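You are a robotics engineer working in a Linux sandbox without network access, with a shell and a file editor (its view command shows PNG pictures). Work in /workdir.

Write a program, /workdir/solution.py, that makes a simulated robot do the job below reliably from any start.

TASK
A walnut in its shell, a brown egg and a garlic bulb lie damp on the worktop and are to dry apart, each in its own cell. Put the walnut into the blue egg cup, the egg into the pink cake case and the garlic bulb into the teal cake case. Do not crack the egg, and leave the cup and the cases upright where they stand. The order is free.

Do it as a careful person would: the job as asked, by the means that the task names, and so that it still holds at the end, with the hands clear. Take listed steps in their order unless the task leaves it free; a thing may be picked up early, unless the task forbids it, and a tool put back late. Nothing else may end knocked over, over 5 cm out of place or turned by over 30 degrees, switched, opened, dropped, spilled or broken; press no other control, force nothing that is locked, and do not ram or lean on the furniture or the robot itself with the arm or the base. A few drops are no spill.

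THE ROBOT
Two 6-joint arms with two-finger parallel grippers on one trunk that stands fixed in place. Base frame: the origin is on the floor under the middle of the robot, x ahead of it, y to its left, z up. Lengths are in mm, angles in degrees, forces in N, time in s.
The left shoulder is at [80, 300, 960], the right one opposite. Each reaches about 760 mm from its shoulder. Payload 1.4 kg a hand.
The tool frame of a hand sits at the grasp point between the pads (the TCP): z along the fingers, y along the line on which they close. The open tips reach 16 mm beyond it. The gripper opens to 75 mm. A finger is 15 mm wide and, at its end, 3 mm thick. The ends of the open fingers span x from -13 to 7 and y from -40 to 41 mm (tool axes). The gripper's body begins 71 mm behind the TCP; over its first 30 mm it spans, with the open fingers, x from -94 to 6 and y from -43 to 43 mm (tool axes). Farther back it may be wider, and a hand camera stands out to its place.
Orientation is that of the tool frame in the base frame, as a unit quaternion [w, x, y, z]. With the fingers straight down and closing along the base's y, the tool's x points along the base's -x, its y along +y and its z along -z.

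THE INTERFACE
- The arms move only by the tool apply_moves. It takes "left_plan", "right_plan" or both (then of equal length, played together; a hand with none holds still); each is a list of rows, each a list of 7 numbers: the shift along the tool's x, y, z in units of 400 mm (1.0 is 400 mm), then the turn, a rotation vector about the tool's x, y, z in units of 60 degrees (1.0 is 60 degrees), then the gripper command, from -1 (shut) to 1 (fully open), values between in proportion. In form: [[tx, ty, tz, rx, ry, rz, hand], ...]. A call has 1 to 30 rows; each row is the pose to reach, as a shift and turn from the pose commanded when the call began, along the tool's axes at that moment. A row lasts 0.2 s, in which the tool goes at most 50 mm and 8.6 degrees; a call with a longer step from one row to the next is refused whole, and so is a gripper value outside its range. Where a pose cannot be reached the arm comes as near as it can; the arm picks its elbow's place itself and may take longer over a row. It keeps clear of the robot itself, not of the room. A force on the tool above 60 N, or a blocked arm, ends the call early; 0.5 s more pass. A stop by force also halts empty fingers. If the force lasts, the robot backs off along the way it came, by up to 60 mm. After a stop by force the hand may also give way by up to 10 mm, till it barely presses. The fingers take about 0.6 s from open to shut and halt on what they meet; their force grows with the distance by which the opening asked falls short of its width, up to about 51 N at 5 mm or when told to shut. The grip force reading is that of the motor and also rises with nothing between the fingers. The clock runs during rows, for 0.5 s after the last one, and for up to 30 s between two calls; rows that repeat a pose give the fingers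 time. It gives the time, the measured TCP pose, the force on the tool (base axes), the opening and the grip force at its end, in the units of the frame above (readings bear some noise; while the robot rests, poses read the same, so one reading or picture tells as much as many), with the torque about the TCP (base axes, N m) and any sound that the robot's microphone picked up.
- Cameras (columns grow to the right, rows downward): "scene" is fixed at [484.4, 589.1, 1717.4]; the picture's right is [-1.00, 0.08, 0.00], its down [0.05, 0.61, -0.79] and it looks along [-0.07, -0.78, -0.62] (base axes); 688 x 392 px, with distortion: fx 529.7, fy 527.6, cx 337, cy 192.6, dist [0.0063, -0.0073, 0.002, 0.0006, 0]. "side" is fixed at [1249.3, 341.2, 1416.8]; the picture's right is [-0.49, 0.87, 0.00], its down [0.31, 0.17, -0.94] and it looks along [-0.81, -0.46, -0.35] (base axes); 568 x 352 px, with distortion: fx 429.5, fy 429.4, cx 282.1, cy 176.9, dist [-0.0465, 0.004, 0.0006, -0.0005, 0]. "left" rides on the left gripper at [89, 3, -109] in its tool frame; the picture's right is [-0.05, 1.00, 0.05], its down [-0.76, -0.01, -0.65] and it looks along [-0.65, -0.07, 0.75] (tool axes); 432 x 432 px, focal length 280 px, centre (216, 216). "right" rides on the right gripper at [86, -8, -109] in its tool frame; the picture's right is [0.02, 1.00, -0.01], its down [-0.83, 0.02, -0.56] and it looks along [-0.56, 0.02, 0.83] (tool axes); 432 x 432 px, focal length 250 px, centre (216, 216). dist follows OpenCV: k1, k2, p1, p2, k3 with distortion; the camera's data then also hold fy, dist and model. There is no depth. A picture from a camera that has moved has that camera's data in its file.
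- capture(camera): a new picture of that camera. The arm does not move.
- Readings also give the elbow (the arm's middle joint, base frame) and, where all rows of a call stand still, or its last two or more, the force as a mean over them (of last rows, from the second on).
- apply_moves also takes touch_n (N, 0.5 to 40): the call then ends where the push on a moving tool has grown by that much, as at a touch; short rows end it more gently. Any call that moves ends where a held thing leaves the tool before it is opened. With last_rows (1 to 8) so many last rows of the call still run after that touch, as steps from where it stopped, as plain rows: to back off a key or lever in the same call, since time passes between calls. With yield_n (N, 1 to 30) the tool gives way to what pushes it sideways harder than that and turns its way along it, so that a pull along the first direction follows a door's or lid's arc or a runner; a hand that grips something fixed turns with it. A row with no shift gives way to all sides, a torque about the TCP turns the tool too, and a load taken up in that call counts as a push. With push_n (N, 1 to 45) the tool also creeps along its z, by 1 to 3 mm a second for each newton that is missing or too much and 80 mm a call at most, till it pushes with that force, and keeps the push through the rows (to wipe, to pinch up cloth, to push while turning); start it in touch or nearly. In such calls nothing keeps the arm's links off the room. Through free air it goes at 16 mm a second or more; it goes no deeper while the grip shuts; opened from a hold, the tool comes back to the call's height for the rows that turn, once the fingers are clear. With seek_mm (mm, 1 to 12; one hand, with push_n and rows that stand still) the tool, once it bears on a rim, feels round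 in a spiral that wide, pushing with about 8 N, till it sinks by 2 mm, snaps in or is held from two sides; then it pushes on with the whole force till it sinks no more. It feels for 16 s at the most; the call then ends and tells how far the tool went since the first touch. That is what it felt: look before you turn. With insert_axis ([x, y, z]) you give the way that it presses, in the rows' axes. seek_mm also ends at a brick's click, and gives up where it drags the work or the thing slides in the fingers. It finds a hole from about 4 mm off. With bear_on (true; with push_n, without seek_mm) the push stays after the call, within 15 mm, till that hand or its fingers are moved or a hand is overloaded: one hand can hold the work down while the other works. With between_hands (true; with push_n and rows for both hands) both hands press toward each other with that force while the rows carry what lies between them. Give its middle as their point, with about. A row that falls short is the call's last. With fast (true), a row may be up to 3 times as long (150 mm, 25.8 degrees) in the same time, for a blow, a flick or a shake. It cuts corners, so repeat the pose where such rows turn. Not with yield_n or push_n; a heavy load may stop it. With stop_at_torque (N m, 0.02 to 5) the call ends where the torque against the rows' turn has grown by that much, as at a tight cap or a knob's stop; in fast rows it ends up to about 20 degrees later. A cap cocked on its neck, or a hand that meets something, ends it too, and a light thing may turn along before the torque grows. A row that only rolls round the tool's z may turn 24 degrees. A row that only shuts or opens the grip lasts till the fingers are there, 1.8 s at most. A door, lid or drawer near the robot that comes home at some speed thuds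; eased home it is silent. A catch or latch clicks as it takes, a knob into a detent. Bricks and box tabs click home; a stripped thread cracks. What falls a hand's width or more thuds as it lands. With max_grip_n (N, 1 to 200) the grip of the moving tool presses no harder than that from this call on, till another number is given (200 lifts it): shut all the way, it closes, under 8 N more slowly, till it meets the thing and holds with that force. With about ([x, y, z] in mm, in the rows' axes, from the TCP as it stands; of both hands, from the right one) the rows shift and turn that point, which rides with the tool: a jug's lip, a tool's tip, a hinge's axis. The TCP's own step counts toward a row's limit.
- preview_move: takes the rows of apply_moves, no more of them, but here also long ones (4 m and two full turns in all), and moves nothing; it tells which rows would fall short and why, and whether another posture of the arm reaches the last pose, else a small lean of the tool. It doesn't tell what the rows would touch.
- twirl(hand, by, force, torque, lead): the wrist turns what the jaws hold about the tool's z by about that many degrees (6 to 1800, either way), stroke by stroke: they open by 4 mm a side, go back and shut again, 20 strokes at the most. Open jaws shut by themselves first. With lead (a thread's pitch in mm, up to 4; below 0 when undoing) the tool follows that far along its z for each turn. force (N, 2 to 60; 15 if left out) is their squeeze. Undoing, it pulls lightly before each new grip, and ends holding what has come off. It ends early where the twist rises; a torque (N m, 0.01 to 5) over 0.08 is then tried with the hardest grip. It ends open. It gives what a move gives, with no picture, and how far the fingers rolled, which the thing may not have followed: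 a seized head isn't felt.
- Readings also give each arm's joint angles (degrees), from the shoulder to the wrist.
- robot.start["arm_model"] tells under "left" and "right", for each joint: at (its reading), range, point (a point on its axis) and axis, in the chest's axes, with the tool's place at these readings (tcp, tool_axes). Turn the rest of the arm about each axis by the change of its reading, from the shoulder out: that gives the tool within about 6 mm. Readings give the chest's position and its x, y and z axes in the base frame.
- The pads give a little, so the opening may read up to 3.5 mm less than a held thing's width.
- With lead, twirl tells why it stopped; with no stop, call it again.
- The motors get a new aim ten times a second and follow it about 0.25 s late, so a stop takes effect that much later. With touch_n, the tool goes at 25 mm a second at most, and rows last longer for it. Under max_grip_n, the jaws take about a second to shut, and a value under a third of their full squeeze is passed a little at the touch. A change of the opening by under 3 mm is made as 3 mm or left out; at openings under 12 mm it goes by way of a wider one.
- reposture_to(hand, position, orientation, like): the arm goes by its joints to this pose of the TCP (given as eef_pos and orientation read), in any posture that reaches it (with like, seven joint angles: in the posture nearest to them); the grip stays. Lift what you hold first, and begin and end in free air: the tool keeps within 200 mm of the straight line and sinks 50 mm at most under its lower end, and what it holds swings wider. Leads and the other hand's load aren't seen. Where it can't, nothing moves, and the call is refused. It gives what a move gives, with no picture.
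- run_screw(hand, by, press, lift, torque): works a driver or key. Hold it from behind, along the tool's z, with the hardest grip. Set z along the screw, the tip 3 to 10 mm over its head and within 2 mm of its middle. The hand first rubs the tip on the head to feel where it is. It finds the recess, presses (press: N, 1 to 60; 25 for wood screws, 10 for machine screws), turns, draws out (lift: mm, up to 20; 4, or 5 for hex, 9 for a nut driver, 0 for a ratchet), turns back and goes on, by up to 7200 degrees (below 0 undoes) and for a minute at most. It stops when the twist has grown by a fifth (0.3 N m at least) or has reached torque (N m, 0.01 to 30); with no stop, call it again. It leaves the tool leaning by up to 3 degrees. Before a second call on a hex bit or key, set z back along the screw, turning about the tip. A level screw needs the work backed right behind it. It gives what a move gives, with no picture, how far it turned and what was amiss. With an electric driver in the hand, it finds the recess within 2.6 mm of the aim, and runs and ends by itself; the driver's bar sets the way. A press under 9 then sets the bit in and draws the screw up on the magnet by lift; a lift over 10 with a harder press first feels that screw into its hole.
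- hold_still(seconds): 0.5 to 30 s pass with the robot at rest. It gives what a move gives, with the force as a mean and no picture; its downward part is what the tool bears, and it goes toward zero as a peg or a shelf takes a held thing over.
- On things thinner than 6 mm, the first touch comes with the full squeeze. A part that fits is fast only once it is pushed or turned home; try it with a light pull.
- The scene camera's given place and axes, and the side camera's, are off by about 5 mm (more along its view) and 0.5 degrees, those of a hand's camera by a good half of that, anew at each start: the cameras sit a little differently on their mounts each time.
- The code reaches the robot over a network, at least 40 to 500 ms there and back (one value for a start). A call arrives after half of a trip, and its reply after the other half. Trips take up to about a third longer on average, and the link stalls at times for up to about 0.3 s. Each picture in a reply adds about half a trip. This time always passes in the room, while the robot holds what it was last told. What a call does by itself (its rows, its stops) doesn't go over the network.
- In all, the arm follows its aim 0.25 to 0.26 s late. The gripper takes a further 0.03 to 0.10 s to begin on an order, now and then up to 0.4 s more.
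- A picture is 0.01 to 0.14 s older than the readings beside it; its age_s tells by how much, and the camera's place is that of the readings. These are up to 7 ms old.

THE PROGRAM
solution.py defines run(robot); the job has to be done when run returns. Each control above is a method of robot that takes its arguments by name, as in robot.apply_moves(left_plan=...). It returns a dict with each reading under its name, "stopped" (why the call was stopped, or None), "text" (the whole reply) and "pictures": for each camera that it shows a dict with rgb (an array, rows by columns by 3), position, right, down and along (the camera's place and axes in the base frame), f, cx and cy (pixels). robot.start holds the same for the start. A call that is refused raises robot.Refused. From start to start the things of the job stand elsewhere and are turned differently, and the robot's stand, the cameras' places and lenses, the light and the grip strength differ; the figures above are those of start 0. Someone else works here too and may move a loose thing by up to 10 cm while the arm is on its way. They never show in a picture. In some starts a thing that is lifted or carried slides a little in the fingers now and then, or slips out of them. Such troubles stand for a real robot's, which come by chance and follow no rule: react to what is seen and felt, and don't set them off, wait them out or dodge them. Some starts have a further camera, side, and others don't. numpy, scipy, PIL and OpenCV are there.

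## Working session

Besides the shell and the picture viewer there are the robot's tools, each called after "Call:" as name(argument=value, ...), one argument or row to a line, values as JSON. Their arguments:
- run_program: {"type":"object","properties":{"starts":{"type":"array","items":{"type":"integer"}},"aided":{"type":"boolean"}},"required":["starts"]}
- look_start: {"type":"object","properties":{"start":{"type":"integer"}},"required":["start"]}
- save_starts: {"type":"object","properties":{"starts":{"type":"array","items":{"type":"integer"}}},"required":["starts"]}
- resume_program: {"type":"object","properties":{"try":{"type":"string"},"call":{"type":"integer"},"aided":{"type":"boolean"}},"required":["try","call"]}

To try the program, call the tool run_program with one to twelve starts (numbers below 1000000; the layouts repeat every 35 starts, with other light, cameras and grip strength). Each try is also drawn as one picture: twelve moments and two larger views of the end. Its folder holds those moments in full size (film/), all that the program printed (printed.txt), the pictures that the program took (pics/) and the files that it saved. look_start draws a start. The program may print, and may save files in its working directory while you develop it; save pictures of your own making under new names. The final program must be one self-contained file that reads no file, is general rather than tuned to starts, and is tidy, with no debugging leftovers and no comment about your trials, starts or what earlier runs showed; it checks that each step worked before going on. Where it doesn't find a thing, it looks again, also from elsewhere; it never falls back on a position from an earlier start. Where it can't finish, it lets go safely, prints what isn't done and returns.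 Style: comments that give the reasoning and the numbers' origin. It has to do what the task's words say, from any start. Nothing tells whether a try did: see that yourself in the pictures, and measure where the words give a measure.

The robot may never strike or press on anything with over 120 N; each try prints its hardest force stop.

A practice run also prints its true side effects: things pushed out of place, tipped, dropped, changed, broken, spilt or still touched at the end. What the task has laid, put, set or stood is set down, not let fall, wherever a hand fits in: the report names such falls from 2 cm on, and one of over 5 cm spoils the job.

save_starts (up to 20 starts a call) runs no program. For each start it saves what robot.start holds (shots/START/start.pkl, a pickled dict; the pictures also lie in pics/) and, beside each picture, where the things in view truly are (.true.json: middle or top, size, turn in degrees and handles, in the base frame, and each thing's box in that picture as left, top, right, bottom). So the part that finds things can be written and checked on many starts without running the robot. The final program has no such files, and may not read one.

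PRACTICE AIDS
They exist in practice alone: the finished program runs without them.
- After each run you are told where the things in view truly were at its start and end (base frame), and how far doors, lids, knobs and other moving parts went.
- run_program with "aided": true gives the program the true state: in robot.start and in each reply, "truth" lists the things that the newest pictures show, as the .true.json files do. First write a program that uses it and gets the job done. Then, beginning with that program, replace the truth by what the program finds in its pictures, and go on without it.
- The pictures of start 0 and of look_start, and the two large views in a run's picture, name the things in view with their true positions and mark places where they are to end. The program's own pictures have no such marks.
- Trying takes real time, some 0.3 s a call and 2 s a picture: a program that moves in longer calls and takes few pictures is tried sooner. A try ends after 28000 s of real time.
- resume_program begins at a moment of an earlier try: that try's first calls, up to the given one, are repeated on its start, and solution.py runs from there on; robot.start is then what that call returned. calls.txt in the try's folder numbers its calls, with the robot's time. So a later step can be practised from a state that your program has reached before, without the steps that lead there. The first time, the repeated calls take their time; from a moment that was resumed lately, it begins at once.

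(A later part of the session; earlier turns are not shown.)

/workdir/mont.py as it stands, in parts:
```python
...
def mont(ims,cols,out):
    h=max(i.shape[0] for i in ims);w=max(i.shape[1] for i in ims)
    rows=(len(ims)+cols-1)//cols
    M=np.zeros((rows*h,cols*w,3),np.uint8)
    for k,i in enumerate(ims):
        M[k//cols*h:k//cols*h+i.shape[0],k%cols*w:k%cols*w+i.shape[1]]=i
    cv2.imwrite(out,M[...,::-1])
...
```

View /workdir/runs/041_start381/film.png

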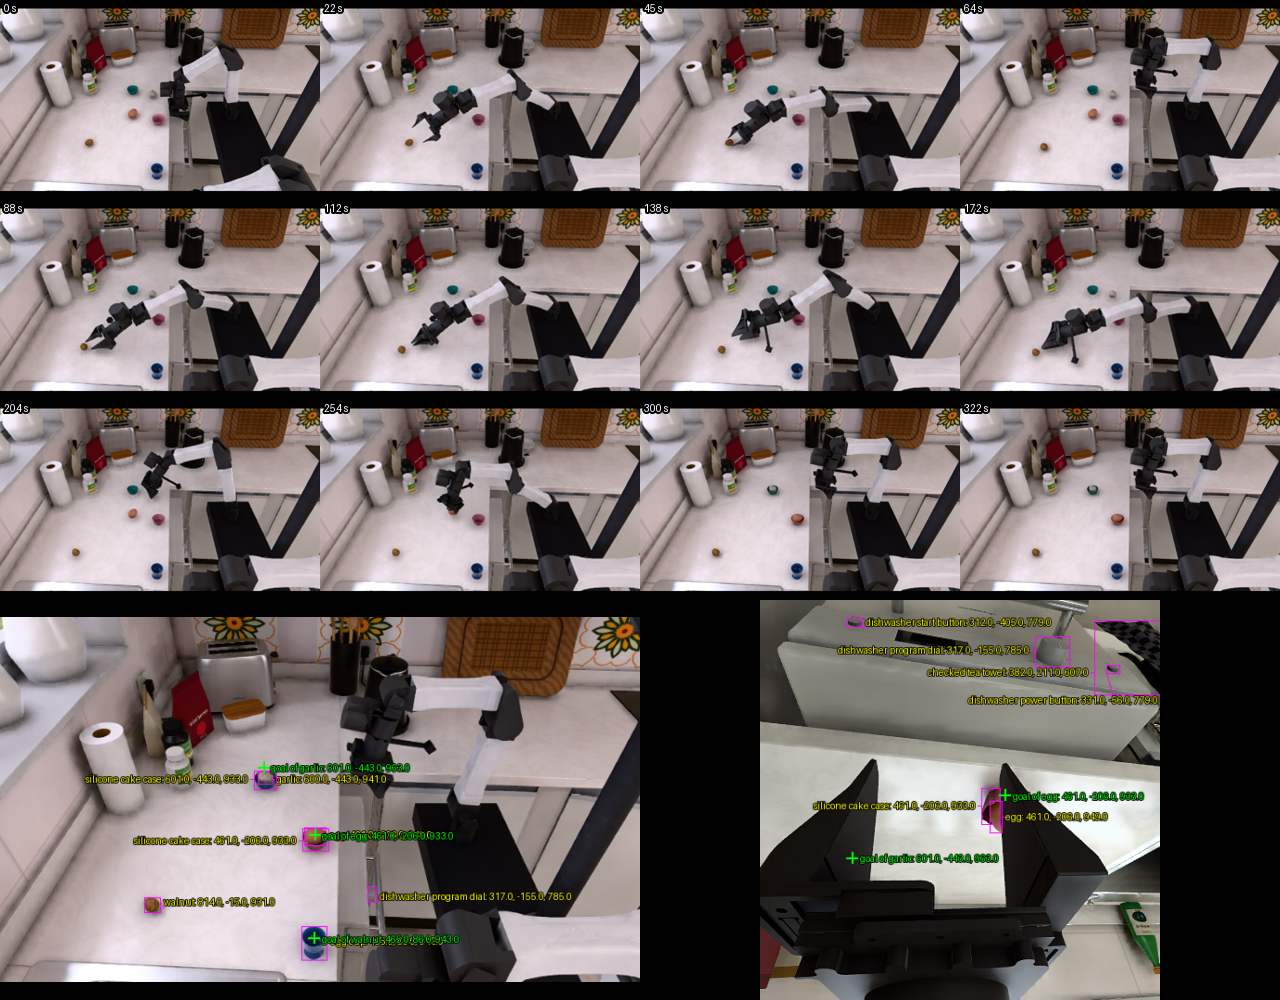

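```bash
cd /workdir && ls runs/041_start381/pics | grep png | head -70; cat vs.py; cat src/50_plan.py
```

```text
000_left.png
000_right.png
000_scene.png
000_side.png
008_scene.png
009_side.png
012_right.png
014_right.png
017_right.png
023_right.png
026_right.png
031_right.png
042_right.png
057_scene.png
058_side.png
061_right.png
063_right.png
066_right.png
072_right.png
074_right.png
079_right.png
090_right.png
105_scene.png
106_side.png
108_right.png
111_right.png
114_right.png
119_right.png
123_right.png
127_right.png
136_right.png
152_scene.png
153_side.png
155_right.png
157_right.png
160_right.png
164_right.png
167_right.png
174_right.png
176_right.png
179_right.png
188_right.png
191_right.png
193_right.png
195_right.png
201_right.png
204_right.png
211_right.png
213_right.png
215_right.png
223_right.png
225_right.png
227_right.png
230_scene.png
231_side.png
233_right.png
235_right.png
239_scene.png
240_side.png
242_right.png
244_right.png
248_scene.png
249_side.png
250_scene.png
251_side.png
import sys,glob,cv2
from mont import mont
d=sys.argv[1];ids=[]
for a in sys.argv[2:]:
    a=list(map(int,a.split('-')));ids+=list(range(a[0],a[-1]+1))
ims=[cv2.imread(f'runs/{d}/v{i:03d}.jpg') for i in ids];ims=[i[...,::-1] for i in ims if i is not None]
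w=432 if len(ims)<=8 else 320
ims=[cv2.resize(i,(w,int(i.shape[0]*w/i.shape[1])),interpolation=cv2.INTER_AREA) for i in ims]
mont(ims,min(len(ims),4 if len(ims)<=8 else 5),'v/a.png')
# ------------------------------------------------------------------ planning

# Bounds of the azimuth (from straight outward), tilt and roll. Leaning outward
# keeps the hand's body on the robot's side, away from what stands at the wall.
ATTITUDES = [(-60, 60), (5, 85), (-115, 115)]
READY = 55.0  # the open tips clear the egg's top from this far out
LIFT = 11.0  # things are carried low: an egg hardly survives a fall of 25 mm
RANDOM = np.random.default_rng(0)


class Setback(Exception):
    """A step did not work out; the message says what was seen or felt."""


def minimise(cost, bounds, start=None, rounds=1):
    """Random search of a box, then ever closer round the best choices; the best of some rounds."""
    low, high = np.transpose(bounds)
    found = []
    for _ in range(rounds):
        choices = RANDOM.uniform(low, high, (1500, len(low))) if start is None else start[None]
        for spread in np.geomspace(0.15 if start is None else 0.04, 0.003, 12):
            best = choices[np.argsort(cost(choices))[:8]]
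            nudges = RANDOM.normal(size=(250, len(low))) * spread * (high - low)
            choices = np.vstack([best, np.clip(RANDOM.choice(best, len(nudges)) + nudges, low, high)])
        found.append(choices[np.argmin(cost(choices))])
    return found[np.argmin(cost(np.array(found)))]


def rotate(axes, vectors):
    return (axes @ vectors[..., None])[..., 0]


def slope(axes):
    """By how many degrees the pads lean from upright."""
    return np.degrees(np.arcsin(np.abs(axes[..., 2, 1])))


def way_out(axes):
    """Half up, half back along the fingers, and parallel to the pads."""
    return rotate(axes, unit((axes[..., 2, :] - UP) * [1, 0, 1]))


def way_up(axes):
    """The steepest way parallel to the pads, for one mm of height."""
    way = rotate(axes, axes[..., 2, :] * [1, 0, 1])
    return way / np.maximum(way[..., 2:], 0.1)


def hand_spheres(lens, lens_axes):
    """Spheres that cover a hand: centre in the tool frame, radius, side of the finger."""
    corners = finger_corners(1, 0)
    edges = [np.linspace(corners[k], corners[k + 1], count, endpoint=False).reshape(-1, 3)
             for k, count in enumerate((2, 2, 2, 1))]
    finger = [(np.concatenate(edges), 0), (np.linspace((-84, 13, -62), (-3, 13, -62), 5), 17.5)]
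    parts = [(points * [1, side, 1], radius, side) for points, radius in finger for side in (-1, 1)]
    parts += [(np.linspace((x, -34, -78), (x, 34, -78), 4), 12, 0) for x in (-85, -3)]
    # The wrist, the camera's bracket, and the camera, a cube of about 23 mm.
    parts += [(np.linspace((WRIST[0], 0, -105), WRIST, 3), 33, 0),
              (np.linspace((-5, 0, -115), lens, 5, endpoint=False), 9, 0),
              ([lens - 12 * lens_axes[:, 2]], 20, 0)]
    return np.array([(*point, radius, side) for points, radius, side in parts for point in points])


@dataclass
class Aim:
    """A hand pose tied to a thing: offset (tool frame) goes to shift from its foot."""
    name: str
    shift: np.ndarray
    axes: np.ndarray
    offset: np.ndarray
    choice: np.ndarray
    width: float = OPEN  # the opening at the pose itself
    play: float = 0.0  # what each finger stands wider on the way in

    @property
    def opening(self):
        return np.minimum(self.width + 2 * self.play, OPEN)

    def pose(self, world, up=0.0):
        return world.foot(self.name) + self.shift - rotate(self.axes, self.offset) + up * UP, self.axes

    def approach(self, world, out):
        """A pose on the way in, 3 mm higher than the opened lower finger needs."""
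        hover = 3 + self.play * np.abs(self.axes[..., 2, 1])
        return self.pose(world)[0] + hover[..., None] * way_up(self.axes) + out * way_out(self.axes), self.axes


@dataclass
class Load:
    """A held thing: its middle in the tool frame, and the tool's axes when it was gripped."""
    name: str
    offset: np.ndarray
    axes: np.ndarray
    oval: np.ndarray

    def spheres(self):
        """One sphere at each end, in the form of hand_spheres."""
        half_length, _, radius = HALF_AXES[self.name]
        heading = np.arctan2(self.oval[1], self.oval[0]) / 2
        end = (half_length - radius) * np.array([np.cos(heading), np.sin(heading), 0]) @ self.axes
        return [(*(self.offset + sign * end), radius, 0) for sign in (-1, 1)]


class Planner:
    """Chooses one arm's poses and paths. It reckons in true poses, not readings."""

    def __init__(self, world, hand):
        self.world, self.hand = world, hand

    def readings(self, places, axes, least_bend=LEAST_BEND):
        """The joint readings that give these poses, and how many mm the arm lacks."""
        joints, short = inverse(self.hand, places, axes, least_bend)
        for _ in range(3):
            true, short = inverse(self.hand, places - self.world.shift(self.hand, joints), axes, least_bend)
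            joints = true - self.world.error(self.hand, joints)
        return joints, short

    def nearest(self, places, axes, least_bend=LEAST_BEND):
        return np.clip(self.readings(places, axes, least_bend)[0], JOINT_LOW, JOINT_HIGH)

    def strain(self, places, axes):
        """By how many mm and degrees poses are out of range; 2 degrees are kept for friction."""
        joints, short = self.readings(places, axes)
        return short + (lack(joints, JOINT_LOW + 2) + lack(JOINT_HIGH - 2, joints)).sum(1)

    def spheres(self, places, axes, opening, load=None):
        places, axes = np.reshape(places, (-1, 3)), np.reshape(axes, (-1, 3, 3))
        spheres = np.vstack([hand_spheres(*self.world.mounts[self.hand]), *(load.spheres() if load else [])])
        local = spheres[:, :3] + np.multiply.outer(opening, spheres[:, 4:] * [0, 0.5, 0])
        points = places[:, None] + local @ axes.transpose(0, 2, 1)
        # The forearm lies above the line from the wrist to the shoulder.
        wrist = places + axes @ WRIST
        forearm = wrist[:, None] + np.array([[50], [100], [150]]) * unit(PIVOT[self.hand] - wrist)[:, None]
        return np.hstack([points, forearm]), np.append(spheres[:, 3], [33, 33, 33])

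    def gaps(self, places, axes, opening, load=None, ignore=None):
        """The hand's least distances from the worktop and from the things on it.

        A cell counts as solid: fingers that open inside it wedge there.
        """
        world = self.world
        points, radii = self.spheres(places, axes, opening, load)
        x, y, z = np.moveaxis(points - world.table * UP, -1, 0).astype(np.float32, order="C")
        nearest = np.full(z.shape, 1e3, np.float32)
        for name in set(world.stays) - {ignore}:
            size = CIRCLES[name][-1] if name in CIRCLES else (HALF_AXES[name][0], 2 * half_height(name))
            (radius, top), foot = np.float32(world.scale(name) * np.array(size)), np.float32(world.foot(name))
            # What lies in a cell stands up to 20 mm over its rim.
            side, above = np.sqrt((x - foot[0]) ** 2 + (y - foot[1]) ** 2) - radius, z - top - 20 * world.filled(name)
            gap = np.where((side > 0) & (above > 0), np.sqrt(side ** 2 + above ** 2), np.maximum(side, above))
            nearest = np.minimum(nearest, gap)
        return np.array([(z - radii).min(1), (nearest - radii).min(1)])

    def aim(self, name, shift, offset, choice):
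        x, y, _ = (self.world.foot(name) + shift - PIVOT[self.hand]).T
        azimuth, tilt, roll = choice[..., :3].T
        return Aim(name, shift, attitude(np.degrees(np.arctan2(y, x)) + azimuth, tilt, roll), offset, choice)

    def outward(self, name):
        return unit((self.world.foot(name) - PIVOT[self.hand]) * [1, 1, 0])

    def awkwardness(self, aim):
        """Costs: high for being out of range, small for a stretched elbow and an odd attitude."""
        pose = aim.pose(self.world)
        bend = self.readings(*pose)[0][:, 2] - FOREARM_BEND
        return (20 * self.strain(*pose) + self.strain(*aim.approach(self.world, READY)) + (lack(bend, 30) / 9) ** 2
                + (((aim.choice[:, :3] - [0, 32, 0]) / [30, 25, 70]) ** 2).sum(1))

    def look(self, name, margin, azimuth=0.0):
        """A steep view of the thing from 240 mm, with the hand margin mm clear of everything."""
        def aim_of(choice):
            return self.aim(name, half_height(name) * UP, choice[..., 3:], choice)

        def cost(choices):
            aim = aim_of(choices)
            sight = rotate(aim.axes, aim.offset - self.world.mounts[self.hand][0])
            return (self.awkwardness(aim) + lack(self.gaps(*aim.pose(self.world), OPEN).min(0), margin)
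                    + ((choices[:, 0] - azimuth) / 10) ** 2 + lack(choices[:, 1], 28)
                    + ((length(sight) - 240) / 40) ** 2 + 8 * unit(sight)[:, 2])

        return aim_of(minimise(cost, ATTITUDES + [(-10, 15), (0, 0), (80, 200)]))

    def room(self, aim):
        """The least gaps to the worktop and to the other things, at the aim and on the way in."""
        gaps = [self.gaps(*aim.approach(self.world, out), aim.opening, ignore=aim.name) for out in (0, 25, READY)]
        return np.min([*gaps, self.gaps(*aim.pose(self.world), aim.width, ignore=aim.name)], axis=0)

    def checked(self, aim):
        """Refuse an aim that is merely the least bad one."""
        if self.strain(*aim.pose(self.world)) > 8:
            raise Setback(f"the {aim.name} is beyond the {self.hand} arm's reach")
        if self.room(aim).min() < -2:
            raise Setback(f"there is no room for the hand at the {aim.name}")
        return aim

    def grasp(self, thing, earlier=None):
        """A grip across the thing's short axis.

        Far out the hand has to lie flat and roll to keep its camera off the
        worktop. The thing is then held by the pads' lower corners alone.
        """
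        world = self.world

        def aim_of(choice):
            aim = self.aim(thing, world.middle(thing) - world.foot(thing), choice[..., 3:6], choice)
            aim.width, aim.play = world.width(thing, aim.axes[..., 1]), choice[..., 6]
            return aim

        def cost(choices):
            aim = aim_of(choices)
            above, beside = self.room(aim)
            astray = length(aim.offset - GRIP_POINT[thing])
            return (self.awkwardness(aim) + 2 * lack(above, 3) + 60 * lack(above, 0)
                    + lack(beside, 16) + 3 * lack(beside, 9) + 20 * lack(beside, 2)
                    + (slope(aim.axes) / 14) ** 2 + 10 * aim.width / HALF_AXES[thing][1] + 50 / aim.play
                    + astray ** 2 - lack(4, astray) ** 2 + lack(PAD_CORNER[2], aim.offset[:, 2]) ** 2)

        bounds = ATTITUDES + [(-5, 9), (0, 0), (2, 20), (4, 11)]
        return self.checked(aim_of(minimise(cost, bounds, earlier and earlier.choice, rounds=6)))

    def release(self, load, cell, width, earlier=None):
        """The lowest pose over the cell's middle with the fingers 2.5 mm above its rim."""
        rim = 2 * half_height(cell) * self.world.scale(cell)

        def aim_of(choice):
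            shift = choice[..., 3:4] * UP - (choice[..., 4:] + CREEP[load.name]) * self.outward(cell)
            aim = self.aim(cell, shift, load.offset, choice)
            # From between leaning pads the thing rolls off the lower one, by 5 mm at 30 degrees.
            aim.shift = aim.shift - 12 * aim.axes[..., 2, 1:2] * aim.axes[..., 1] * [1, 1, 0]
            aim.width = width + LET_GO
            return aim

        def cost(choices):
            aim = aim_of(choices)
            height, short = choices[:, 3:].T
            points, radii = self.spheres(*aim.pose(self.world), aim.width)
            tips = points[:, radii == 0, 2].min(1) - self.world.table - rim
            gap = np.minimum(tips, self.gaps(*aim.pose(self.world), aim.width).min(0))
            return (self.awkwardness(aim) + 8 * lack(gap, 2.5) + lack(self.room(aim)[1], 14)
                    + lack(choices[:, 1], 28) + lack(34, choices[:, 1]) / 8 + (slope(aim.axes) / 26) ** 4
                    + height / 2 + (short / 2.5) ** 2)

        bounds = ATTITUDES + [(rim + 6, rim + 38), (0, 8)]
        return self.checked(aim_of(minimise(cost, bounds, earlier and earlier.choice)))

    def rest(self, load, middle, width):
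        """A pose that sets the load down near middle, within easy reach and with room all round."""
        world, anchor = self.world, next(iter(self.world.stays))

        def aim_of(choice):
            aim = self.aim(anchor, (middle + choice[..., 3:] - world.foot(anchor)) * [1, 1, 0], load.offset, choice)
            depth = world.scale(load.name) * extent(load.name, aim.axes[..., 2, :] @ load.axes.T, load.oval)
            aim.shift = aim.shift + (depth[..., None] + 1) * UP
            return aim

        def cost(choices):
            aim = aim_of(choices)
            spots = world.foot(anchor) + aim.shift
            above, beside = self.gaps(*aim.pose(world), width + LET_GO)
            return (self.awkwardness(aim) + 3 * lack(above, 2) + lack(beside, 45) / 2 + world.astray(spots)
                    + (slope(aim.axes) / 10) ** 2 + lack(570, length(spots - PIVOT[self.hand])) / 10
                    + length(choices[:, 3:]) / 25)

        return aim_of(minimise(cost, ATTITUDES + [(-220, 220), (-220, 220), (0, 0)]))

    def path(self, start, end, opening, load, margin):
        """Joint waypoints from one reading to another.

        The empty hand goes over what stands in its way; a load stays low and
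        rather goes round.
        """
        line = np.linspace(start, end, 25)
        straight, axes = self.world.tool_poses(self.hand, line)
        aside = np.sin(np.linspace(0, np.pi, 25))[:, None] * unit(np.cross(straight[-1] - straight[0], UP))
        ends = self.gaps(straight[[0, -1]], axes[[0, -1]], opening, load)
        margins = np.array([[LIFT if load else margin], [margin]])

        def track(detour):
            places = straight + detour * aside
            # A degree of turn moves the camera by 1.5 mm.
            steps = length(np.diff(places[:, :2], axis=0)) + 1.5 * length(line[1, 3:] - line[0, 3:])
            run = np.r_[0, np.cumsum(steps)]
            apart = np.abs(run - run[:, None])
            # The margins grow from what the two ends have.
            wanted = np.minimum((ends[..., None] - 0.5 + 0.4 * apart[[0, -1]]).min(1), margins)
            if load:
                places[1:-1, 2] = self.world.table + half_height(load.name)
            for _ in range(50):
                poses = self.world.tool_poses(self.hand, self.nearest(places, axes, TRAVEL_BEND))
                crowded = lack(self.gaps(*poses, opening, load), wanted).max(0)[1:-1]
                if not crowded.any():
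                    break
                places[1:-1, 2] += np.where(crowded > 0, np.maximum(crowded, 2), 0)
            places[:, 2] = (places[:, 2] - 0.9 * apart).max(1)  # ramps instead of steps
            high = lack(self.world.table + 45, places[1:, 2])
            return steps @ (1 + high / 4 + self.world.astray(places[1:])), places

        tracks = map(track, (0, 35, -35, 70, -70, 110, -110) if load else [0])
        return np.vstack([self.nearest(min(tracks, key=lambda found: found[0])[1], axes, TRAVEL_BEND), end])
```

```bash
cd /workdir && cat src/60_move.py src/70_job.py
```

```text
# -------------------------------------------------------------------- moving

# Degrees by which the shoulder and the elbow stop short of their commands, and
# by which the shoulder sags; together they make up to 10 mm of height.
FRICTION, SAG = (0.7, 0.25), 0.16


class Arm:
    """Moves one arm, works its gripper and looks through its camera."""

    def __init__(self, robot, world, hand):
        self.robot, self.world, self.hand = robot, world, hand
        self.plan, self.overstretched = Planner(world, hand), False
        self.note(robot.start)
        self.command, self.home_swing = self.joints, self.joints[0]
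        self.opening, self.load = OPEN, None
        view = View(hand, robot.start["pictures"][hand])
        (place,), (axes,) = forward(hand, self.joints)
        self.given_mount = world.mounts[hand] = (view.origin - place) @ axes, axes.T @ view.axes
        self.mount_errors = []

    def note(self, reply):
        axes = Rotation.from_quat(np.roll(reply[self.hand + "_orientation"], -1)).as_matrix()
        self.joints = inverse(self.hand, np.array(reply[self.hand + "_eef_pos"]), axes)[0][0]
        self.width, self.elbow = reply[self.hand + "_gripper_width"], reply[self.hand + "_elbow"]
        self.angles = list(reply[self.hand + "_joint angles"])
        if abs(self.angles[3] - FOREARM_BEND) > LEAST_BEND:
            self.overstretched = self.angles[3] < FOREARM_BEND

    def pose(self):
        """Where the tool truly is, as far as the map can tell."""
        (place,), (axes,) = self.world.tool_poses(self.hand, self.joints)
        return place, axes

    def play(self, path, **options):
        """Command these joint angles, one set to a row."""
        for first in range(0, len(path), 30):
            part = path[first:first + 30]
            places, axes = forward(self.hand, np.vstack([self.command, part]))
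            rows = np.c_[(places[1:] - places[0]) @ axes[0] / 400, turn_of(axes[0].T @ axes[1:]) / 60,
                         np.full(len(part), 2 * self.opening / OPEN - 1)]
            reply = self.robot.apply_moves(**{self.hand + "_plan": rows.tolist()}, **options)
            self.note(reply)
            self.command = self.joints
            if self.overstretched:
                raise Setback(f"the {self.hand} elbow has gone through straight")
            if reply["stopped"] or "out of reach" in reply["text"]:
                raise Setback(reply["stopped"] or f"the {self.hand} arm fell short of its aim")
            self.command = part[-1]

    def anchor(self):
        """Rows are relative, so have the robot take up the very pose that they are reckoned from."""
        (place,), (axes,) = forward(self.hand, self.command)
        orientation = np.roll(Rotation.from_matrix(axes).as_quat(), 1)
        self.note(self.robot.reposture_to(hand=self.hand, position=place.tolist(),
                                          orientation=orientation.tolist(), like=self.angles))

    def rebend(self):
        """Bring back an elbow that has gone through straight, and so cannot draw the hand in.

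        At full stretch it goes along with the wrist: a quick nod, well above the things, takes it over.
        """
        bends, tilts = np.array([(4, 84), (0, 84), (0, 76), (0, 68), (0, 60), (20, 60)]).T
        path = np.tile(self.joints, (len(bends), 1))
        path[:, 1], path[:, 2] = 62 - bends / 2, FOREARM_BEND + bends
        path[:, 3] = 180 - tilts - path[:, 1] - path[:, 2]
        self.command = path[0]
        self.anchor()
        self.play(path[1:])

    def follow(self, waypoints, step):
        """Go through joint waypoints at up to step mm and 7 degrees a row."""
        corners = np.vstack([self.command, np.clip(waypoints, JOINT_LOW, JOINT_HIGH)])
        fine = np.vstack([corners[:1], *(np.linspace(a, b, 21)[1:] for a, b in zip(corners, corners[1:]))])
        places, axes = forward(self.hand, fine)
        turns = turn_of(axes[1:] @ axes[:-1].transpose(0, 2, 1))
        clock = np.r_[0, np.cumsum(np.maximum(length(np.diff(places, axis=0)) / step, length(turns) / 7))]
        ticks = np.linspace(0, clock[-1], int(clock[-1]) + 2)[1:]
        self.play(np.transpose([np.interp(ticks, clock, angles) for angles in fine.T]))

    def travel(self, pose, margin=14.0, stay_low=False):
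        """Go to a pose clear of what stands in the way; with stay_low, only up to the last climb."""
        end = self.plan.nearest(*pose)[0]
        path = self.plan.path(self.joints, end, max(self.width, self.opening), self.load, margin)
        if stay_low:
            heights = forward(self.hand, path)[0][:, 2]
            path = path[:np.flatnonzero(heights < heights.min() + 5)[-1] + 1]
        # The shoulder alone makes up for the height that friction and sag would cost.
        path[:, 1] += np.tanh(np.diff(path, axis=0, prepend=[self.joints])[:, 1:3] / 0.1) @ FRICTION - SAG
        self.follow(path, 22 if self.load else 35)

    def settle(self, pose, tolerance, slack=3.0):
        """Close in on a pose by the readings; gives the distance that is left.

        Friction leaves the tool up to 10 mm to either side of a command, so
        each step covers only 70 % of the way. Each joint that moves adds its
        scatter, so as few move as will do while the tool is within slack degrees.
        """
        place, axes = pose
        few = np.eye(6)[[0, 1, 3]]
        for count in range(10):
            end, allowed = self.plan.nearest(place, axes)[0], tolerance + 0.25 * count
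            read, told, goal = forward(self.hand, [self.joints, self.command, end])[0]
            if read[2] > max(told[2] + 18, goal[2]):
                # So far above its command it bears on something, with some 5 N: press no harder.
                end = self.plan.nearest(place + (read[2] - goal[2]) * UP, axes)[0]
                goal = forward(self.hand, end)[0][0]
            levers = forward(self.hand, self.joints + few)[0] - read
            angles = np.linalg.lstsq(levers.T, goal - read, rcond=None)[0]
            step = angles * (np.abs(angles) * length(levers) > allowed / 2) @ few
            askew = end - self.joints - step
            if max(abs(askew[1:4].sum()), *np.abs(askew[4:])) > slack + 0.1 * count:
                step = end - self.joints
            elif length(goal - read) < allowed:
                break
            # The shoulder sticks till its command leads it by its friction: take most of that up at once.
            way, lead = np.sign(step[1]), (self.command - self.joints)[1:3] @ [1, 0.5] + SAG
            self.follow([self.command + 0.7 * step + few[1] * way * lack(way * lead, 0.7 * FRICTION[0])], 14)
        return length(self.pose()[0] - place)

    def back_off(self, distance):
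        """Draw the hand out parallel to its pads, so that they brush nothing."""
        place, axes = self.pose()
        if self.settle((place + distance * way_out(axes), axes), 8) > distance / 2:
            raise Setback(f"the {self.hand} hand did not come away")

    def mask(self, view):
        """Mark this arm, as links 45 mm in radius, in a fixed camera's picture."""
        place, axes = self.pose()
        lens = place + axes @ self.given_mount[0]
        chain = np.array([PIVOT[self.hand], self.elbow, place + axes @ WRIST, place - 30 * axes[:, 2], lens])
        for link in zip(chain, chain[1:]):
            view.hide(np.array(link)[:, None] + 45 * np.vstack([np.eye(3), -np.eye(3)]))

    def set_fingers(self, opening, **options):
        self.opening = min(opening, OPEN)
        self.play([self.command], **options)

    def scoop(self, width):
        """Narrow the fingers of a rolled hand to width, with the lower tip kept on the worktop.

        A tip that rose would roll the thing away before the upper pad got there.
        So shoulder and wrist lean on it with about 3 N and get time to follow.
        """
        self.play([self.joints + [0, 1.5, 0.4, 2.0, 0, 0]])
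        while self.opening > width:
            self.set_fingers(self.opening - 3.1, max_grip_n=7)

    def let_go(self):
        """Open a little and draw out.

        Fingers that bear on a cell's wall would carry it off, so they close
        again by 3 mm first; if they were held up, they open anew higher up.
        """
        opening = self.width + LET_GO
        self.load = self.world.held = None
        for _ in range(3):
            self.set_fingers(opening)
            free = self.width > opening - 1.5
            self.set_fingers(self.width - 3.2)
            if free:
                break
            place, axes = self.pose()
            self.settle((place + 6 * UP, axes), 2)
        self.back_off(50)

    def lay_down(self):
        """The last resort: lower the load on the spot until it bears, and let go."""
        place, axes = self.pose()
        place[2] = self.world.table + half_height(self.load.name) - axes[2] @ self.load.offset
        self.settle((place, axes), 2)
        self.let_go()

    def look(self):
        """Take a picture into the map; gives the names of the things that it shows."""
        world = self.world
        view = View(self.hand, self.robot.capture(camera=self.hand)["pictures"][self.hand])
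        lens, lens_axes = self.given_mount
        axes = view.axes @ lens_axes.T
        place = view.origin - axes @ lens
        self.joints = inverse(self.hand, place, axes)[0][0]
        error = mount_error(view, place, axes, self.width) if self.width > OPEN - 1 else None
        if error is not None:
            self.mount_errors.append(error)
            world.mounts[self.hand] = lens + np.median(self.mount_errors, axis=0), lens_axes
        view.origin = place + axes @ world.mounts[self.hand][0]
        view.hide(place + np.array([(x, y, -64) for x in (-94, 9) for y in (-70, 70)]) @ axes.T)
        view.hide(place + np.array([(9, y, z) for z in (-64, -110) for y in (-70, 70)]) @ axes.T)
        if self.load:
            self.find_load(view)
        for side in (-1, 1):
            sections = place + finger_corners(side, self.width) @ axes.T
            for k in range(len(sections) - 1):
                view.hide(sections[k:k + 2])
        self.view = view
        # Things farther than 380 mm are seen too flat to be of use.
        names = [name for name in world.sought() if name not in world.stays
                 or length(world.middle(name) - view.origin) < 380]
        return world.take_in(view, self.joints, names)

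    def find_load(self, view):
        """Refit where the held thing sits between the pads, and mask it in the picture."""
        load, (lens, lens_axes) = self.load, self.world.mounts[self.hand]
        # Seen as if the hand still stood as at the grip, the thing lies level.
        view.origin, view.axes = load.axes @ lens, load.axes @ lens_axes
        middle, score = search(view, load.name, view.around(load.axes @ load.offset, 16))
        normals = outline(view, load.name, middle, load.oval) @ view.axes.T if score > 0.3 else []
        if len(normals) >= 5:
            reach = self.world.scale(load.name) * extent(load.name, normals, load.oval)
            misses = normals @ (load.axes @ load.offset - view.origin) + reach
            slopes = normals @ load.axes * [1, 0, 1]
            # The outline tells the distance only weakly, and that of an uneven egg or bulb hardly at all.
            damping = (0.2 if load.name == "walnut" else 2.0) * np.eye(3)
            load.offset = load.offset - np.linalg.solve(slopes.T @ slopes + damping, slopes.T @ misses)
        middle = load.axes @ load.offset
        view.hide(middle + 1.1 * view.rim(load.name, middle, 16, load.oval))
        (view.origin,), (view.axes,) = self.world.camera_poses(self.hand, self.joints[None])


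# ------------------------------------------------------------------- the job

TRIES = 6  # setbacks with one thing before it is given up
FAR = 660.0  # beyond this the hand has to lie flat to get there
ROLLED = 20.0  # pads that lean more than this hold a thing by their lower edges


class Job:
    def __init__(self, robot):
        self.robot, self.world = robot, Map()
        self.arms = [Arm(robot, self.world, hand) for hand in HANDS]
        self.fixed = [camera for camera in CAMERAS if camera in robot.start["pictures"] and camera not in HANDS]
        self.busy, self.fetched, self.setbacks = None, set(), dict.fromkeys(JOBS, 0)

    def survey(self, pictures=None):
        """Look through the fixed cameras; gives the things that they show in their cells."""
        world, placed = self.world, set()
        for camera in self.fixed:
            view = View(camera, (pictures or self.robot.capture(camera=camera)["pictures"])[camera])
            for arm in self.arms:
                arm.mask(view)
            world.take_in(view, np.r_[view.origin, turn_of(view.axes)], world.sought())
            placed |= {thing for thing in world.placed if world.shows_placed(view, thing)}
        return placed

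    def rise(self, arm):
        """Straight up first: the hands start below the worktop's edge, or in the sink."""
        place, _ = arm.pose()
        place[2] = max(place[2], self.world.table + 110)
        axes = attitude(arm.home_swing, np.arange(0.0, 60.0, 2.0), 0.0)
        joints, _ = inverse(arm.hand, place, axes)
        arm.follow([joints[np.argmin(arm.plan.strain(place, axes))]], 35)
        self.park(arm)

    def park(self, arm):
        place = PIVOT[arm.hand] + turn(arm.home_swing * UP) @ [235, 0, 75]
        arm.travel((place, attitude(arm.home_swing, 12.0, 0.0)), 30)
        arm.anchor()

    def take(self, arm):
        """Only one arm is out at a time."""
        if self.busy not in (None, arm):
            self.park(self.busy)
        self.busy = arm
        return arm

    def seek(self, name):
        """Find a thing that the map lacks: by the fixed cameras, then by the hands' from high up."""
        if name not in self.world.stays:
            self.take(None)
            self.survey()
        for arm, swing in [(arm, swing) for arm in self.arms[::-1] for swing in (0, 30, -30)]:
            if name in self.world.stays:
                return
            place = PIVOT[arm.hand] + turn(swing * UP) @ [340, 0, 120]
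            self.take(arm).travel((place, attitude(swing, 15.0, 0.0)), 30)
            arm.look()
        if name not in self.world.stays:
            raise Setback(f"the {name} is nowhere to be seen")

    def inspect(self, arm, name):
        """See the thing with the hand camera, or strike it off the map."""
        world, arm.opening = self.world, OPEN
        for azimuth in (0, 25, -25):
            # Until this camera has seen something, the hand may be 35 mm lower than read.
            margin = 30 if arm.hand in world.cameras else 55
            arm.travel(arm.plan.look(name, margin, azimuth).pose(world), margin - 10)
            if name in arm.look():
                return
            self.survey()
        world.refuted.append((name, world.middle(name)))
        del world.stays[name]
        raise Setback(f"the {name} was not where it was expected")

    def close_in(self, arm, aim):
        """Bring the open fingers round the thing in stages, with a look at each."""
        world, rolled = self.world, slope(aim.axes) > ROLLED
        # A flat hand has its body within millimetres of the worktop.
        slack = 1.0 if aim.choice[1] > 50 else 3.0
        arm.opening = aim.opening
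        arm.settle(aim.approach(world, READY - 10), 8)
        for out in (20, 3, 0) if rolled else (20, 3):
            if out == 0:
                # The lower finger has to draw in, or the hand would stand on it.
                aim.play = 3.5
                arm.set_fingers(aim.opening)
            before = world.middle(aim.name)
            arm.settle(aim.approach(world, out), 4 if out else 2, slack)
            arm.look()
            if length(world.middle(aim.name) - before) > 9:
                raise Setback(f"the {aim.name} moved as the hand came down")
        if rolled:
            arm.settle(aim.pose(world, up=4), 1.5, slack)
        if arm.settle(aim.pose(world), 1.5, slack if rolled else 2 * slack) > 9:
            raise Setback(f"the hand did not get down to the {aim.name}")
        if rolled:
            arm.look()
            place, axes = arm.pose()
            offsets = np.array([(world.middle(aim.name) - place) @ axes, aim.offset])
            beyond, planned = (offsets - PAD_CORNER) @ unit(np.array([3, 0, 2]))
            # 5 mm off its middle, a walnut's shell slants by 20 degrees and may be squeezed
            # out of reach. That is risked only where a new approach could hardly do better.
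            if beyond > 5 + max(planned, 0.5 * self.setbacks[aim.name]):
                raise Setback(f"the {aim.name} lies {beyond:.0f} mm beyond the pads' corners")
            if arm.plan.room(aim)[0] < 2:
                arm.scoop(aim.width - 3)

    def pick(self, arm, thing):
        """Grip and lift the thing; tells whether the grip is a sound one."""
        world = self.world
        self.inspect(arm, thing)
        aim = arm.plan.grasp(thing)
        for _ in range(5):
            stay = world.stays[thing]
            arm.travel(aim.approach(world, READY))
            if thing not in arm.look():
                self.inspect(arm, thing)
            moved = world.stays[thing] != stay
            aim = arm.plan.grasp(thing, None if moved else aim)
            if not moved and length(turn_of(aim.axes @ arm.pose()[1].T)) < 12:
                break
        self.close_in(arm, aim)
        arm.set_fingers(0, max_grip_n=GRIP_FORCE)
        if not 0.7 * aim.width < arm.width < aim.width + 8:
            raise Setback(f"the fingers shut to {arm.width:.0f} mm on the {thing}, not to {aim.width:.0f}")
        place, axes = arm.pose()
        arm.load = Load(thing, (world.middle(thing) - place) @ axes * [1, 0, 1], axes, world.oval(thing))
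        # A stretched arm can only rise if it also draws in.
        lift = LIFT * UP - 4 * arm.plan.outward(thing)
        del world.stays[thing]
        world.held = thing
        arm.settle((place + lift, axes), 5)
        arm.look()
        return (slope(axes) < ROLLED and length(arm.load.offset - GRIP_POINT[thing]) < 5
                and arm.width < 2 * world.scale(thing) * HALF_AXES[thing][1] + 4)

    def set_down(self, arm):
        load, (place, axes) = arm.load, arm.pose()
        aim = arm.plan.rest(load, place + axes @ load.offset, arm.width)
        arm.travel(aim.pose(self.world, up=LIFT - 2))
        arm.settle(aim.pose(self.world), 2, slack=7)
        place, axes = arm.pose()
        self.world.begin_stay(load.name, place + axes @ load.offset)
        arm.let_go()

    def put(self, arm, cell):
        world, thing = self.world, arm.load.name
        aim = arm.plan.release(arm.load, cell, arm.width)
        for stay_low in (True, False, False, False):
            arm.travel(aim.pose(world, up=12), stay_low=stay_low)
            arm.look()
            aim = arm.plan.release(arm.load, cell, arm.width, aim)
            if length((aim.pose(world)[0] - arm.pose()[0])[:2]) < 15:
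                break
        arm.settle(aim.pose(world, up=7), 3.5)
        # No turn of the wrist now: that may overshoot, and an egg breaks where it tips its case.
        if arm.settle(aim.pose(world), 1.5, slack=7) > 8:
            raise Setback(f"the {thing} did not get down into the {cell}")
        world.placed.add(thing)
        arm.let_go()
        self.confirm(arm, thing)

    def confirm(self, arm, thing):
        """See the thing in its cell with the hand camera, or count it as not placed."""
        world = self.world
        for azimuth in (None, 0, 30):
            if azimuth is not None:
                arm.travel(arm.plan.look(JOBS[thing], 30, azimuth).pose(world))
            arm.look()
            arm.opening = OPEN
            if world.shows_placed(arm.view, thing):
                return
        world.placed.remove(thing)
        raise Setback(f"the {thing} is not seen in the {JOBS[thing]}")

    def distance(self, arm, name):
        return length((self.world.foot(name) - PIVOT[arm.hand])[:2])

    def nearest_arm(self, *names):
        return min(self.arms, key=lambda arm: max(self.distance(arm, name) for name in names))

    def transfer(self, thing):
        cell = JOBS[thing]
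        self.seek(cell)
        self.seek(thing)
        arm = self.take(self.nearest_arm(thing, cell))
        self.inspect(arm, cell)
        if self.pick(arm, thing) or thing in self.fetched:
            self.put(arm, cell)
        else:
            # A poor grip only serves to fetch the thing to where a sound one can be had.
            self.set_down(arm)
            self.fetched.add(thing)

    def recover(self):
        """After a setback: empty the hand, park the arm and look at everything anew."""
        world, arm, lost = self.world, self.busy, None
        if arm is None:
            return
        if arm.overstretched:
            arm.rebend()
        if arm.load:
            arm.set_fingers(0)
            if arm.width > HALF_AXES[arm.load.name][1]:
                self.set_down(arm)
            else:
                lost, arm.load, world.held = world.held, None, None
        if arm.opening == 0:
            arm.set_fingers(arm.width + 12)
        place, _ = arm.pose()
        if place[2] < world.table + 80:
            arm.back_off(READY)
        arm.opening = OPEN
        if lost and length((place - world.foot(JOBS[lost]))[:2]) < 45:
            # It may have slipped straight into its cell.
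            world.placed.add(lost)
            self.attempt(self.confirm, arm, lost)
        self.take(None)
        self.survey()

    def review(self):
        """See that all still lies in its cell: by the fixed cameras or else from close by."""
        self.take(None)
        for thing in sorted(self.world.placed - self.survey()):
            self.confirm(self.take(self.nearest_arm(JOBS[thing])), thing)
        self.take(None)

    def attempt(self, step, *arguments):
        """Tells whether the step worked, and prints what was amiss."""
        try:
            step(*arguments)
        except (Setback, self.robot.Refused, np.linalg.LinAlgError) as setback:
            print(f"Setback: {setback}.")
            return False
        return True

    def next_thing(self):
        """The nearest thing that is left, for up to three tries in a row.

        Far ones go first, as the wrist then lies too low to clear a filled cell.
        """
        def urgency(thing):
            reach = self.distance(self.nearest_arm(thing), thing) if thing in self.world.stays else FAR
            return self.setbacks[thing] // 3, reach <= FAR, reach

        left = [thing for thing in JOBS if thing not in self.world.placed and self.setbacks[thing] < TRIES]
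        return min(left, key=urgency, default=None)

    def fill_cells(self):
        while thing := self.next_thing():
            if not self.attempt(self.transfer, thing):
                self.setbacks[thing] += 1
                if not any(self.attempt(self.recover) for _ in range(3)):
                    if self.busy and self.busy.load:
                        self.busy.lay_down()
                    raise Setback("the arm does not come free")
        self.review()

    def work(self):
        self.attempt(self.survey, self.robot.start["pictures"])
        for arm in self.arms:
            self.attempt(self.rise, arm)
        self.attempt(self.survey)
        # Further rounds mend what the review finds amiss.
        if not any(self.attempt(self.fill_cells) for _ in range(3)):
            self.attempt(self.recover)
        for thing in JOBS:
            if thing not in self.world.placed:
                print(f"Not done: the {thing} is not in the {JOBS[thing]}.")


def run(robot):
    Job(robot).work()
```

```bash
cd /workdir && cat mont.py; python -c "
import cv2
from mont import mont
ims=[cv2.imread(f'runs/041_start381/pics/{n:03d}_right.png')[...,::-1] for n in (26,31,42,74,79,90,123,127,136)]
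mont(ims,3,'v/a.png')"; cat dev.py; cat x_far.py; cat fw.sh lg.sh
```

```text
import pickle,sys,cv2,numpy as np
def mont(ims,cols,out):
    h=max(i.shape[0] for i in ims);w=max(i.shape[1] for i in ims)
    rows=(len(ims)+cols-1)//cols
    M=np.zeros((rows*h,cols*w,3),np.uint8)
    for k,i in enumerate(ims):
        M[k//cols*h:k//cols*h+i.shape[0],k%cols*w:k%cols*w+i.shape[1]]=i
    cv2.imwrite(out,M[...,::-1])
if __name__=='__main__':
    cam=sys.argv[1]
    ims=[]
    for s in range(int(sys.argv[2]),int(sys.argv[3])):
        im=pickle.load(open(f'shots/{s}/start.pkl','rb'))['pictures'][cam]['rgb'].copy()
        cv2.putText(im,str(s),(5,25),0,0.9,(255,0,0),2); ims.append(im)
    mont(ims,3,sys.argv[4])


# ---- dev instrumentation
import builtins,pickle,time,traceback,sys
np.set_printoptions(precision=1,suppress=True,linewidth=220)
_f=open('out.txt','w');_S={'t':0,'n':0,'truth':None,'log':[]}
_ORD=['walnut','blue cup','egg','pink case','garlic','teal case']
def _log(*a): builtins.print(f"{_S['t']:.0f}",*a,file=_f,flush=True)
def print(*a): _log('PRINT',*a);builtins.print(*a)
def _wrap(cls,name,after):
    f=getattr(cls,name)
    def g(self,*a,**k):
        t=time.process_time();r=f(self,*a,**k);after(self,r,a,time.process_time()-t);return r
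    setattr(cls,name,g)
def _pl(kind):
    def after(s,r,a,t):
        w=a[2]+LET_GO if kind=='rest' else r.width
        p=r.pose(s.world);P=(p[0][None],p[1][None])
        _log('PLAN',kind,r.name,s.hand,'r',round(length((s.world.foot(r.name)+r.shift-PIVOT[s.hand])[:2])),r.choice,'slope',round(slope(r.axes)),'w',round(w,1),'strain',s.strain(*P),'gaps',np.ravel(s.gaps(*P,w,ignore=r.name if kind=='grasp' else None)),'q',s.readings(*P)[0][0],f'{t:.1f}s')
    return after
for _k in('look','grasp','release','rest'): _wrap(Planner,_k,_pl(_k))
def _pa(s,r,a,t):
    if a[3]:
        P,A=s.world.tool_poses(s.hand,r);_log('  carry',np.rint((P+A@a[3].offset)[::2,2]-s.world.table-half_height(a[3].name)).astype(int),f'{t:.1f}s')
_wrap(Planner,'path',_pa)
_wrap(Arm,'travel',lambda s,r,a,t:_log('  travel err',s.pose()[0]-a[0][0],_tr()) if s.load else 0)
_wrap(Arm,'settle',lambda s,r,a,t:_log('  settle err',s.pose()[0]-a[0][0],'Fz',_S['r'][s.hand+'_ft_force'][2],_tr()))
_wrap(Arm,'set_fingers',lambda s,r,a,t:_log('  fingers',a,s.width,_S['r'][s.hand+'_gripper_force'],'tcp',s.pose()[0]-s.world.table*UP,_tr()))
def _tr():
    o=[]
    for t in (_S['truth'] or [])[:6]:
        k=(t['name'],t.get('centre'))
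        if k not in _S['t0'] and k[0] in('walnut','egg cup','egg','garlic','silicone cake case'):
            _S['t0'].append(k);o.append(f"{k[0][-4:]}@{k[1][0]:.0f},{k[1][1]:.0f},{k[1][2]-_S['z']:.0f}/{t.get('tilt')}")
    return ' '.join(o)
_o=outline
def outline(view,name,middle,oval):
    N=_o(view,name,middle,oval);c=unit((middle-view.origin)@view.axes)
    for n in N:
        t=unit(c-n*(n@c));w=np.cross(n,t)*.008
        view.__dict__.setdefault('marks',[]).append(view.project(view.origin+100*np.array([t-w,t+w])@view.axes.T))
    return N
def _took(m,seen,a,t):
    v=a[0];im=np.clip(v.rgb,0,255).astype(np.uint8).copy();_S['n']+=1
    cs,_=cv2.findContours(v.hidden,cv2.RETR_LIST,cv2.CHAIN_APPROX_SIMPLE);cv2.drawContours(im,cs,-1,(0,160,255),1)
    for k in getattr(v,'marks',[]): cv2.line(im,*[tuple(np.rint(x*16).astype(int)) for x in k],(255,0,0),1,cv2.LINE_AA,4)
    cv2.putText(im,f"{_S['n']} t{_S['t']:.0f}",(4,22),0,.7,(255,0,0),2);cv2.imwrite(f"v{_S['n']:03d}.jpg",im[...,::-1])
    new=[NAMES[i] for i in m.kinds[_S.get('k',0):]];_S['k']=len(m.kinds)
    _log('VIEW',_S['n'],v.camera,''.join(n[0] if n in seen else '.' for n in _ORD),'table',round(m.table,1),m.fit['error'][-1] if len(m.shots) else '',{n:m.foot(n)[:2] for n in new if n in m.stays} or '',_tr())
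_wrap(Map,'take_in',_took)
def _sp(m,r,a,t):
    if JOBS[a[1]] in m.stays:
        s=match_filled(a[0],a[1],m.foot(JOBS[a[1]])+disc(20,2.)).max()
        if s>.3 or a[1] in m.placed: _log('  FILLED',a[0].camera,a[1],a[1] in m.placed,round(s,2))
_wrap(Map,'shows_placed',_sp)
_lg=Arm.let_go
def _let(s):
    T=_S['truth'];L=s.load;c=JOBS[L.name]
    if T and L.name in s.world.placed:
        p,A=s.pose();f=s.world.foot(c);near=lambda k,x:min((np.array(t['centre']) for t in T if t['name'] in k),key=lambda v:length(v-x),default=x*0)
        o=s.plan.outward(c);B=np.array([o,np.cross(UP,o),UP]);d=near((L.name,),p)-near(('egg cup','silicone cake case'),f)*[1,1,0]-_S['z']*UP
        _log('REL',L.name,'true',B@d,'est-true',B@(p+A@L.offset-f-d),'first-true',B@(p+A@L.first-f-d))
    _lg(s)
Arm.let_go=_let
_li=Load.__init__
def _li2(s,*a): _li(s,*a);s.first=s.offset.copy()
Load.__init__=_li2
_wrap(Arm,'find_load',lambda s,r,a,t:_log('  load',s.load.offset,s.width))
class _R:
    def __init__(s,r): s.r=r;s.start=r.start;s.Refused=r.Refused;_S['z']=r.start['truth'][0]['foot_top_z'][0] if 'truth' in r.start else 0;_S['t0']=[(t['name'],t.get('centre')) for t in r.start.get('truth',[])]
    def __getattr__(s,k):
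        def f(**kw):
            r=getattr(s.r,k)(**kw)
            if 'time' in r: _S['t']=r['time'];_S['r']=r
            _S['truth']=r.get('truth');_S['log'].append((k,kw,{a:b for a,b in r.items() if a!='truth'}))
            for l in r['text'].split('\n'):
                if any(w in l for w in('reach','sound','hear','stop','thud')): _log('  !!',l[:200])
            return r
        return f
_run=run
def run(robot):
    try: _run(_R(robot))
    except Exception: print(traceback.format_exc()[-300:])
    _log('END');pickle.dump((robot.start,_S['log']),open('log.pkl','wb'))

_k=[0]
def _shot(s,r,a,t):
    if s.pose()[0][2]-s.world.table<42 and s.width<40:
        rep=s.robot.capture(camera=s.hand);im=rep['pictures'][s.hand]['rgb'][100:260,136:296].copy();im=cv2.resize(im,None,fx=1.4,fy=1.4,interpolation=cv2.INTER_CUBIC);_k[0]+=1
        p,A=s.pose();x=(s.world.middle('walnut')-p)@A if 'walnut' in s.world.stays else np.zeros(3)
        cv2.putText(im,f"{_k[0]} w{s.width:.0f} {x.round()}",(4,16),0,.5,(255,0,0),2);cv2.imwrite(f'x{_k[0]:03d}.png',im[...,::-1]);_log('X',_k[0],x,s.width,_tr())
_wrap(Arm,'settle',_shot);_wrap(Arm,'set_fingers',_shot)
def _end(*a): raise SystemError
_wrap(Job,'transfer',lambda s,*a:(print('FETCHED'),_end()) if 'walnut' in s.fetched else 0)
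TRIES=3
traceback.format_exc=lambda f=traceback.format_exc:'' if 'SystemError' in f() else f()
_wrap(Job,'recover',lambda s,*a:_end() if s.setbacks['walnut']>=3 else 0)
for d in runs/$1*; do echo $d; grep -E "grasp walnut|X |PRINT|lnut@" $d/out.txt | sed 's/ q \[.*//; s/table [0-9.]* \[[^]]*\]//; s/array//g; s/  */ /g; s/PLAN grasp walnut//; s/(np.float64[^ ]*//' | grep -v "0. 0. 0." | cut -c1-130 | tail -n +2 | head -${2:-14}; done
#!/bin/bash
# lg.sh RUN t0 t1
awk -v a=$2 -v b=$3 '$1+0>=a && $1+0<=b' runs/$1/out.txt | grep -v "  path" | sed 's/ q \[.*//; s/table [0-9.]* \[[^]]*\]//; s/array//g; s/  */ /g' | cut -c1-170
```

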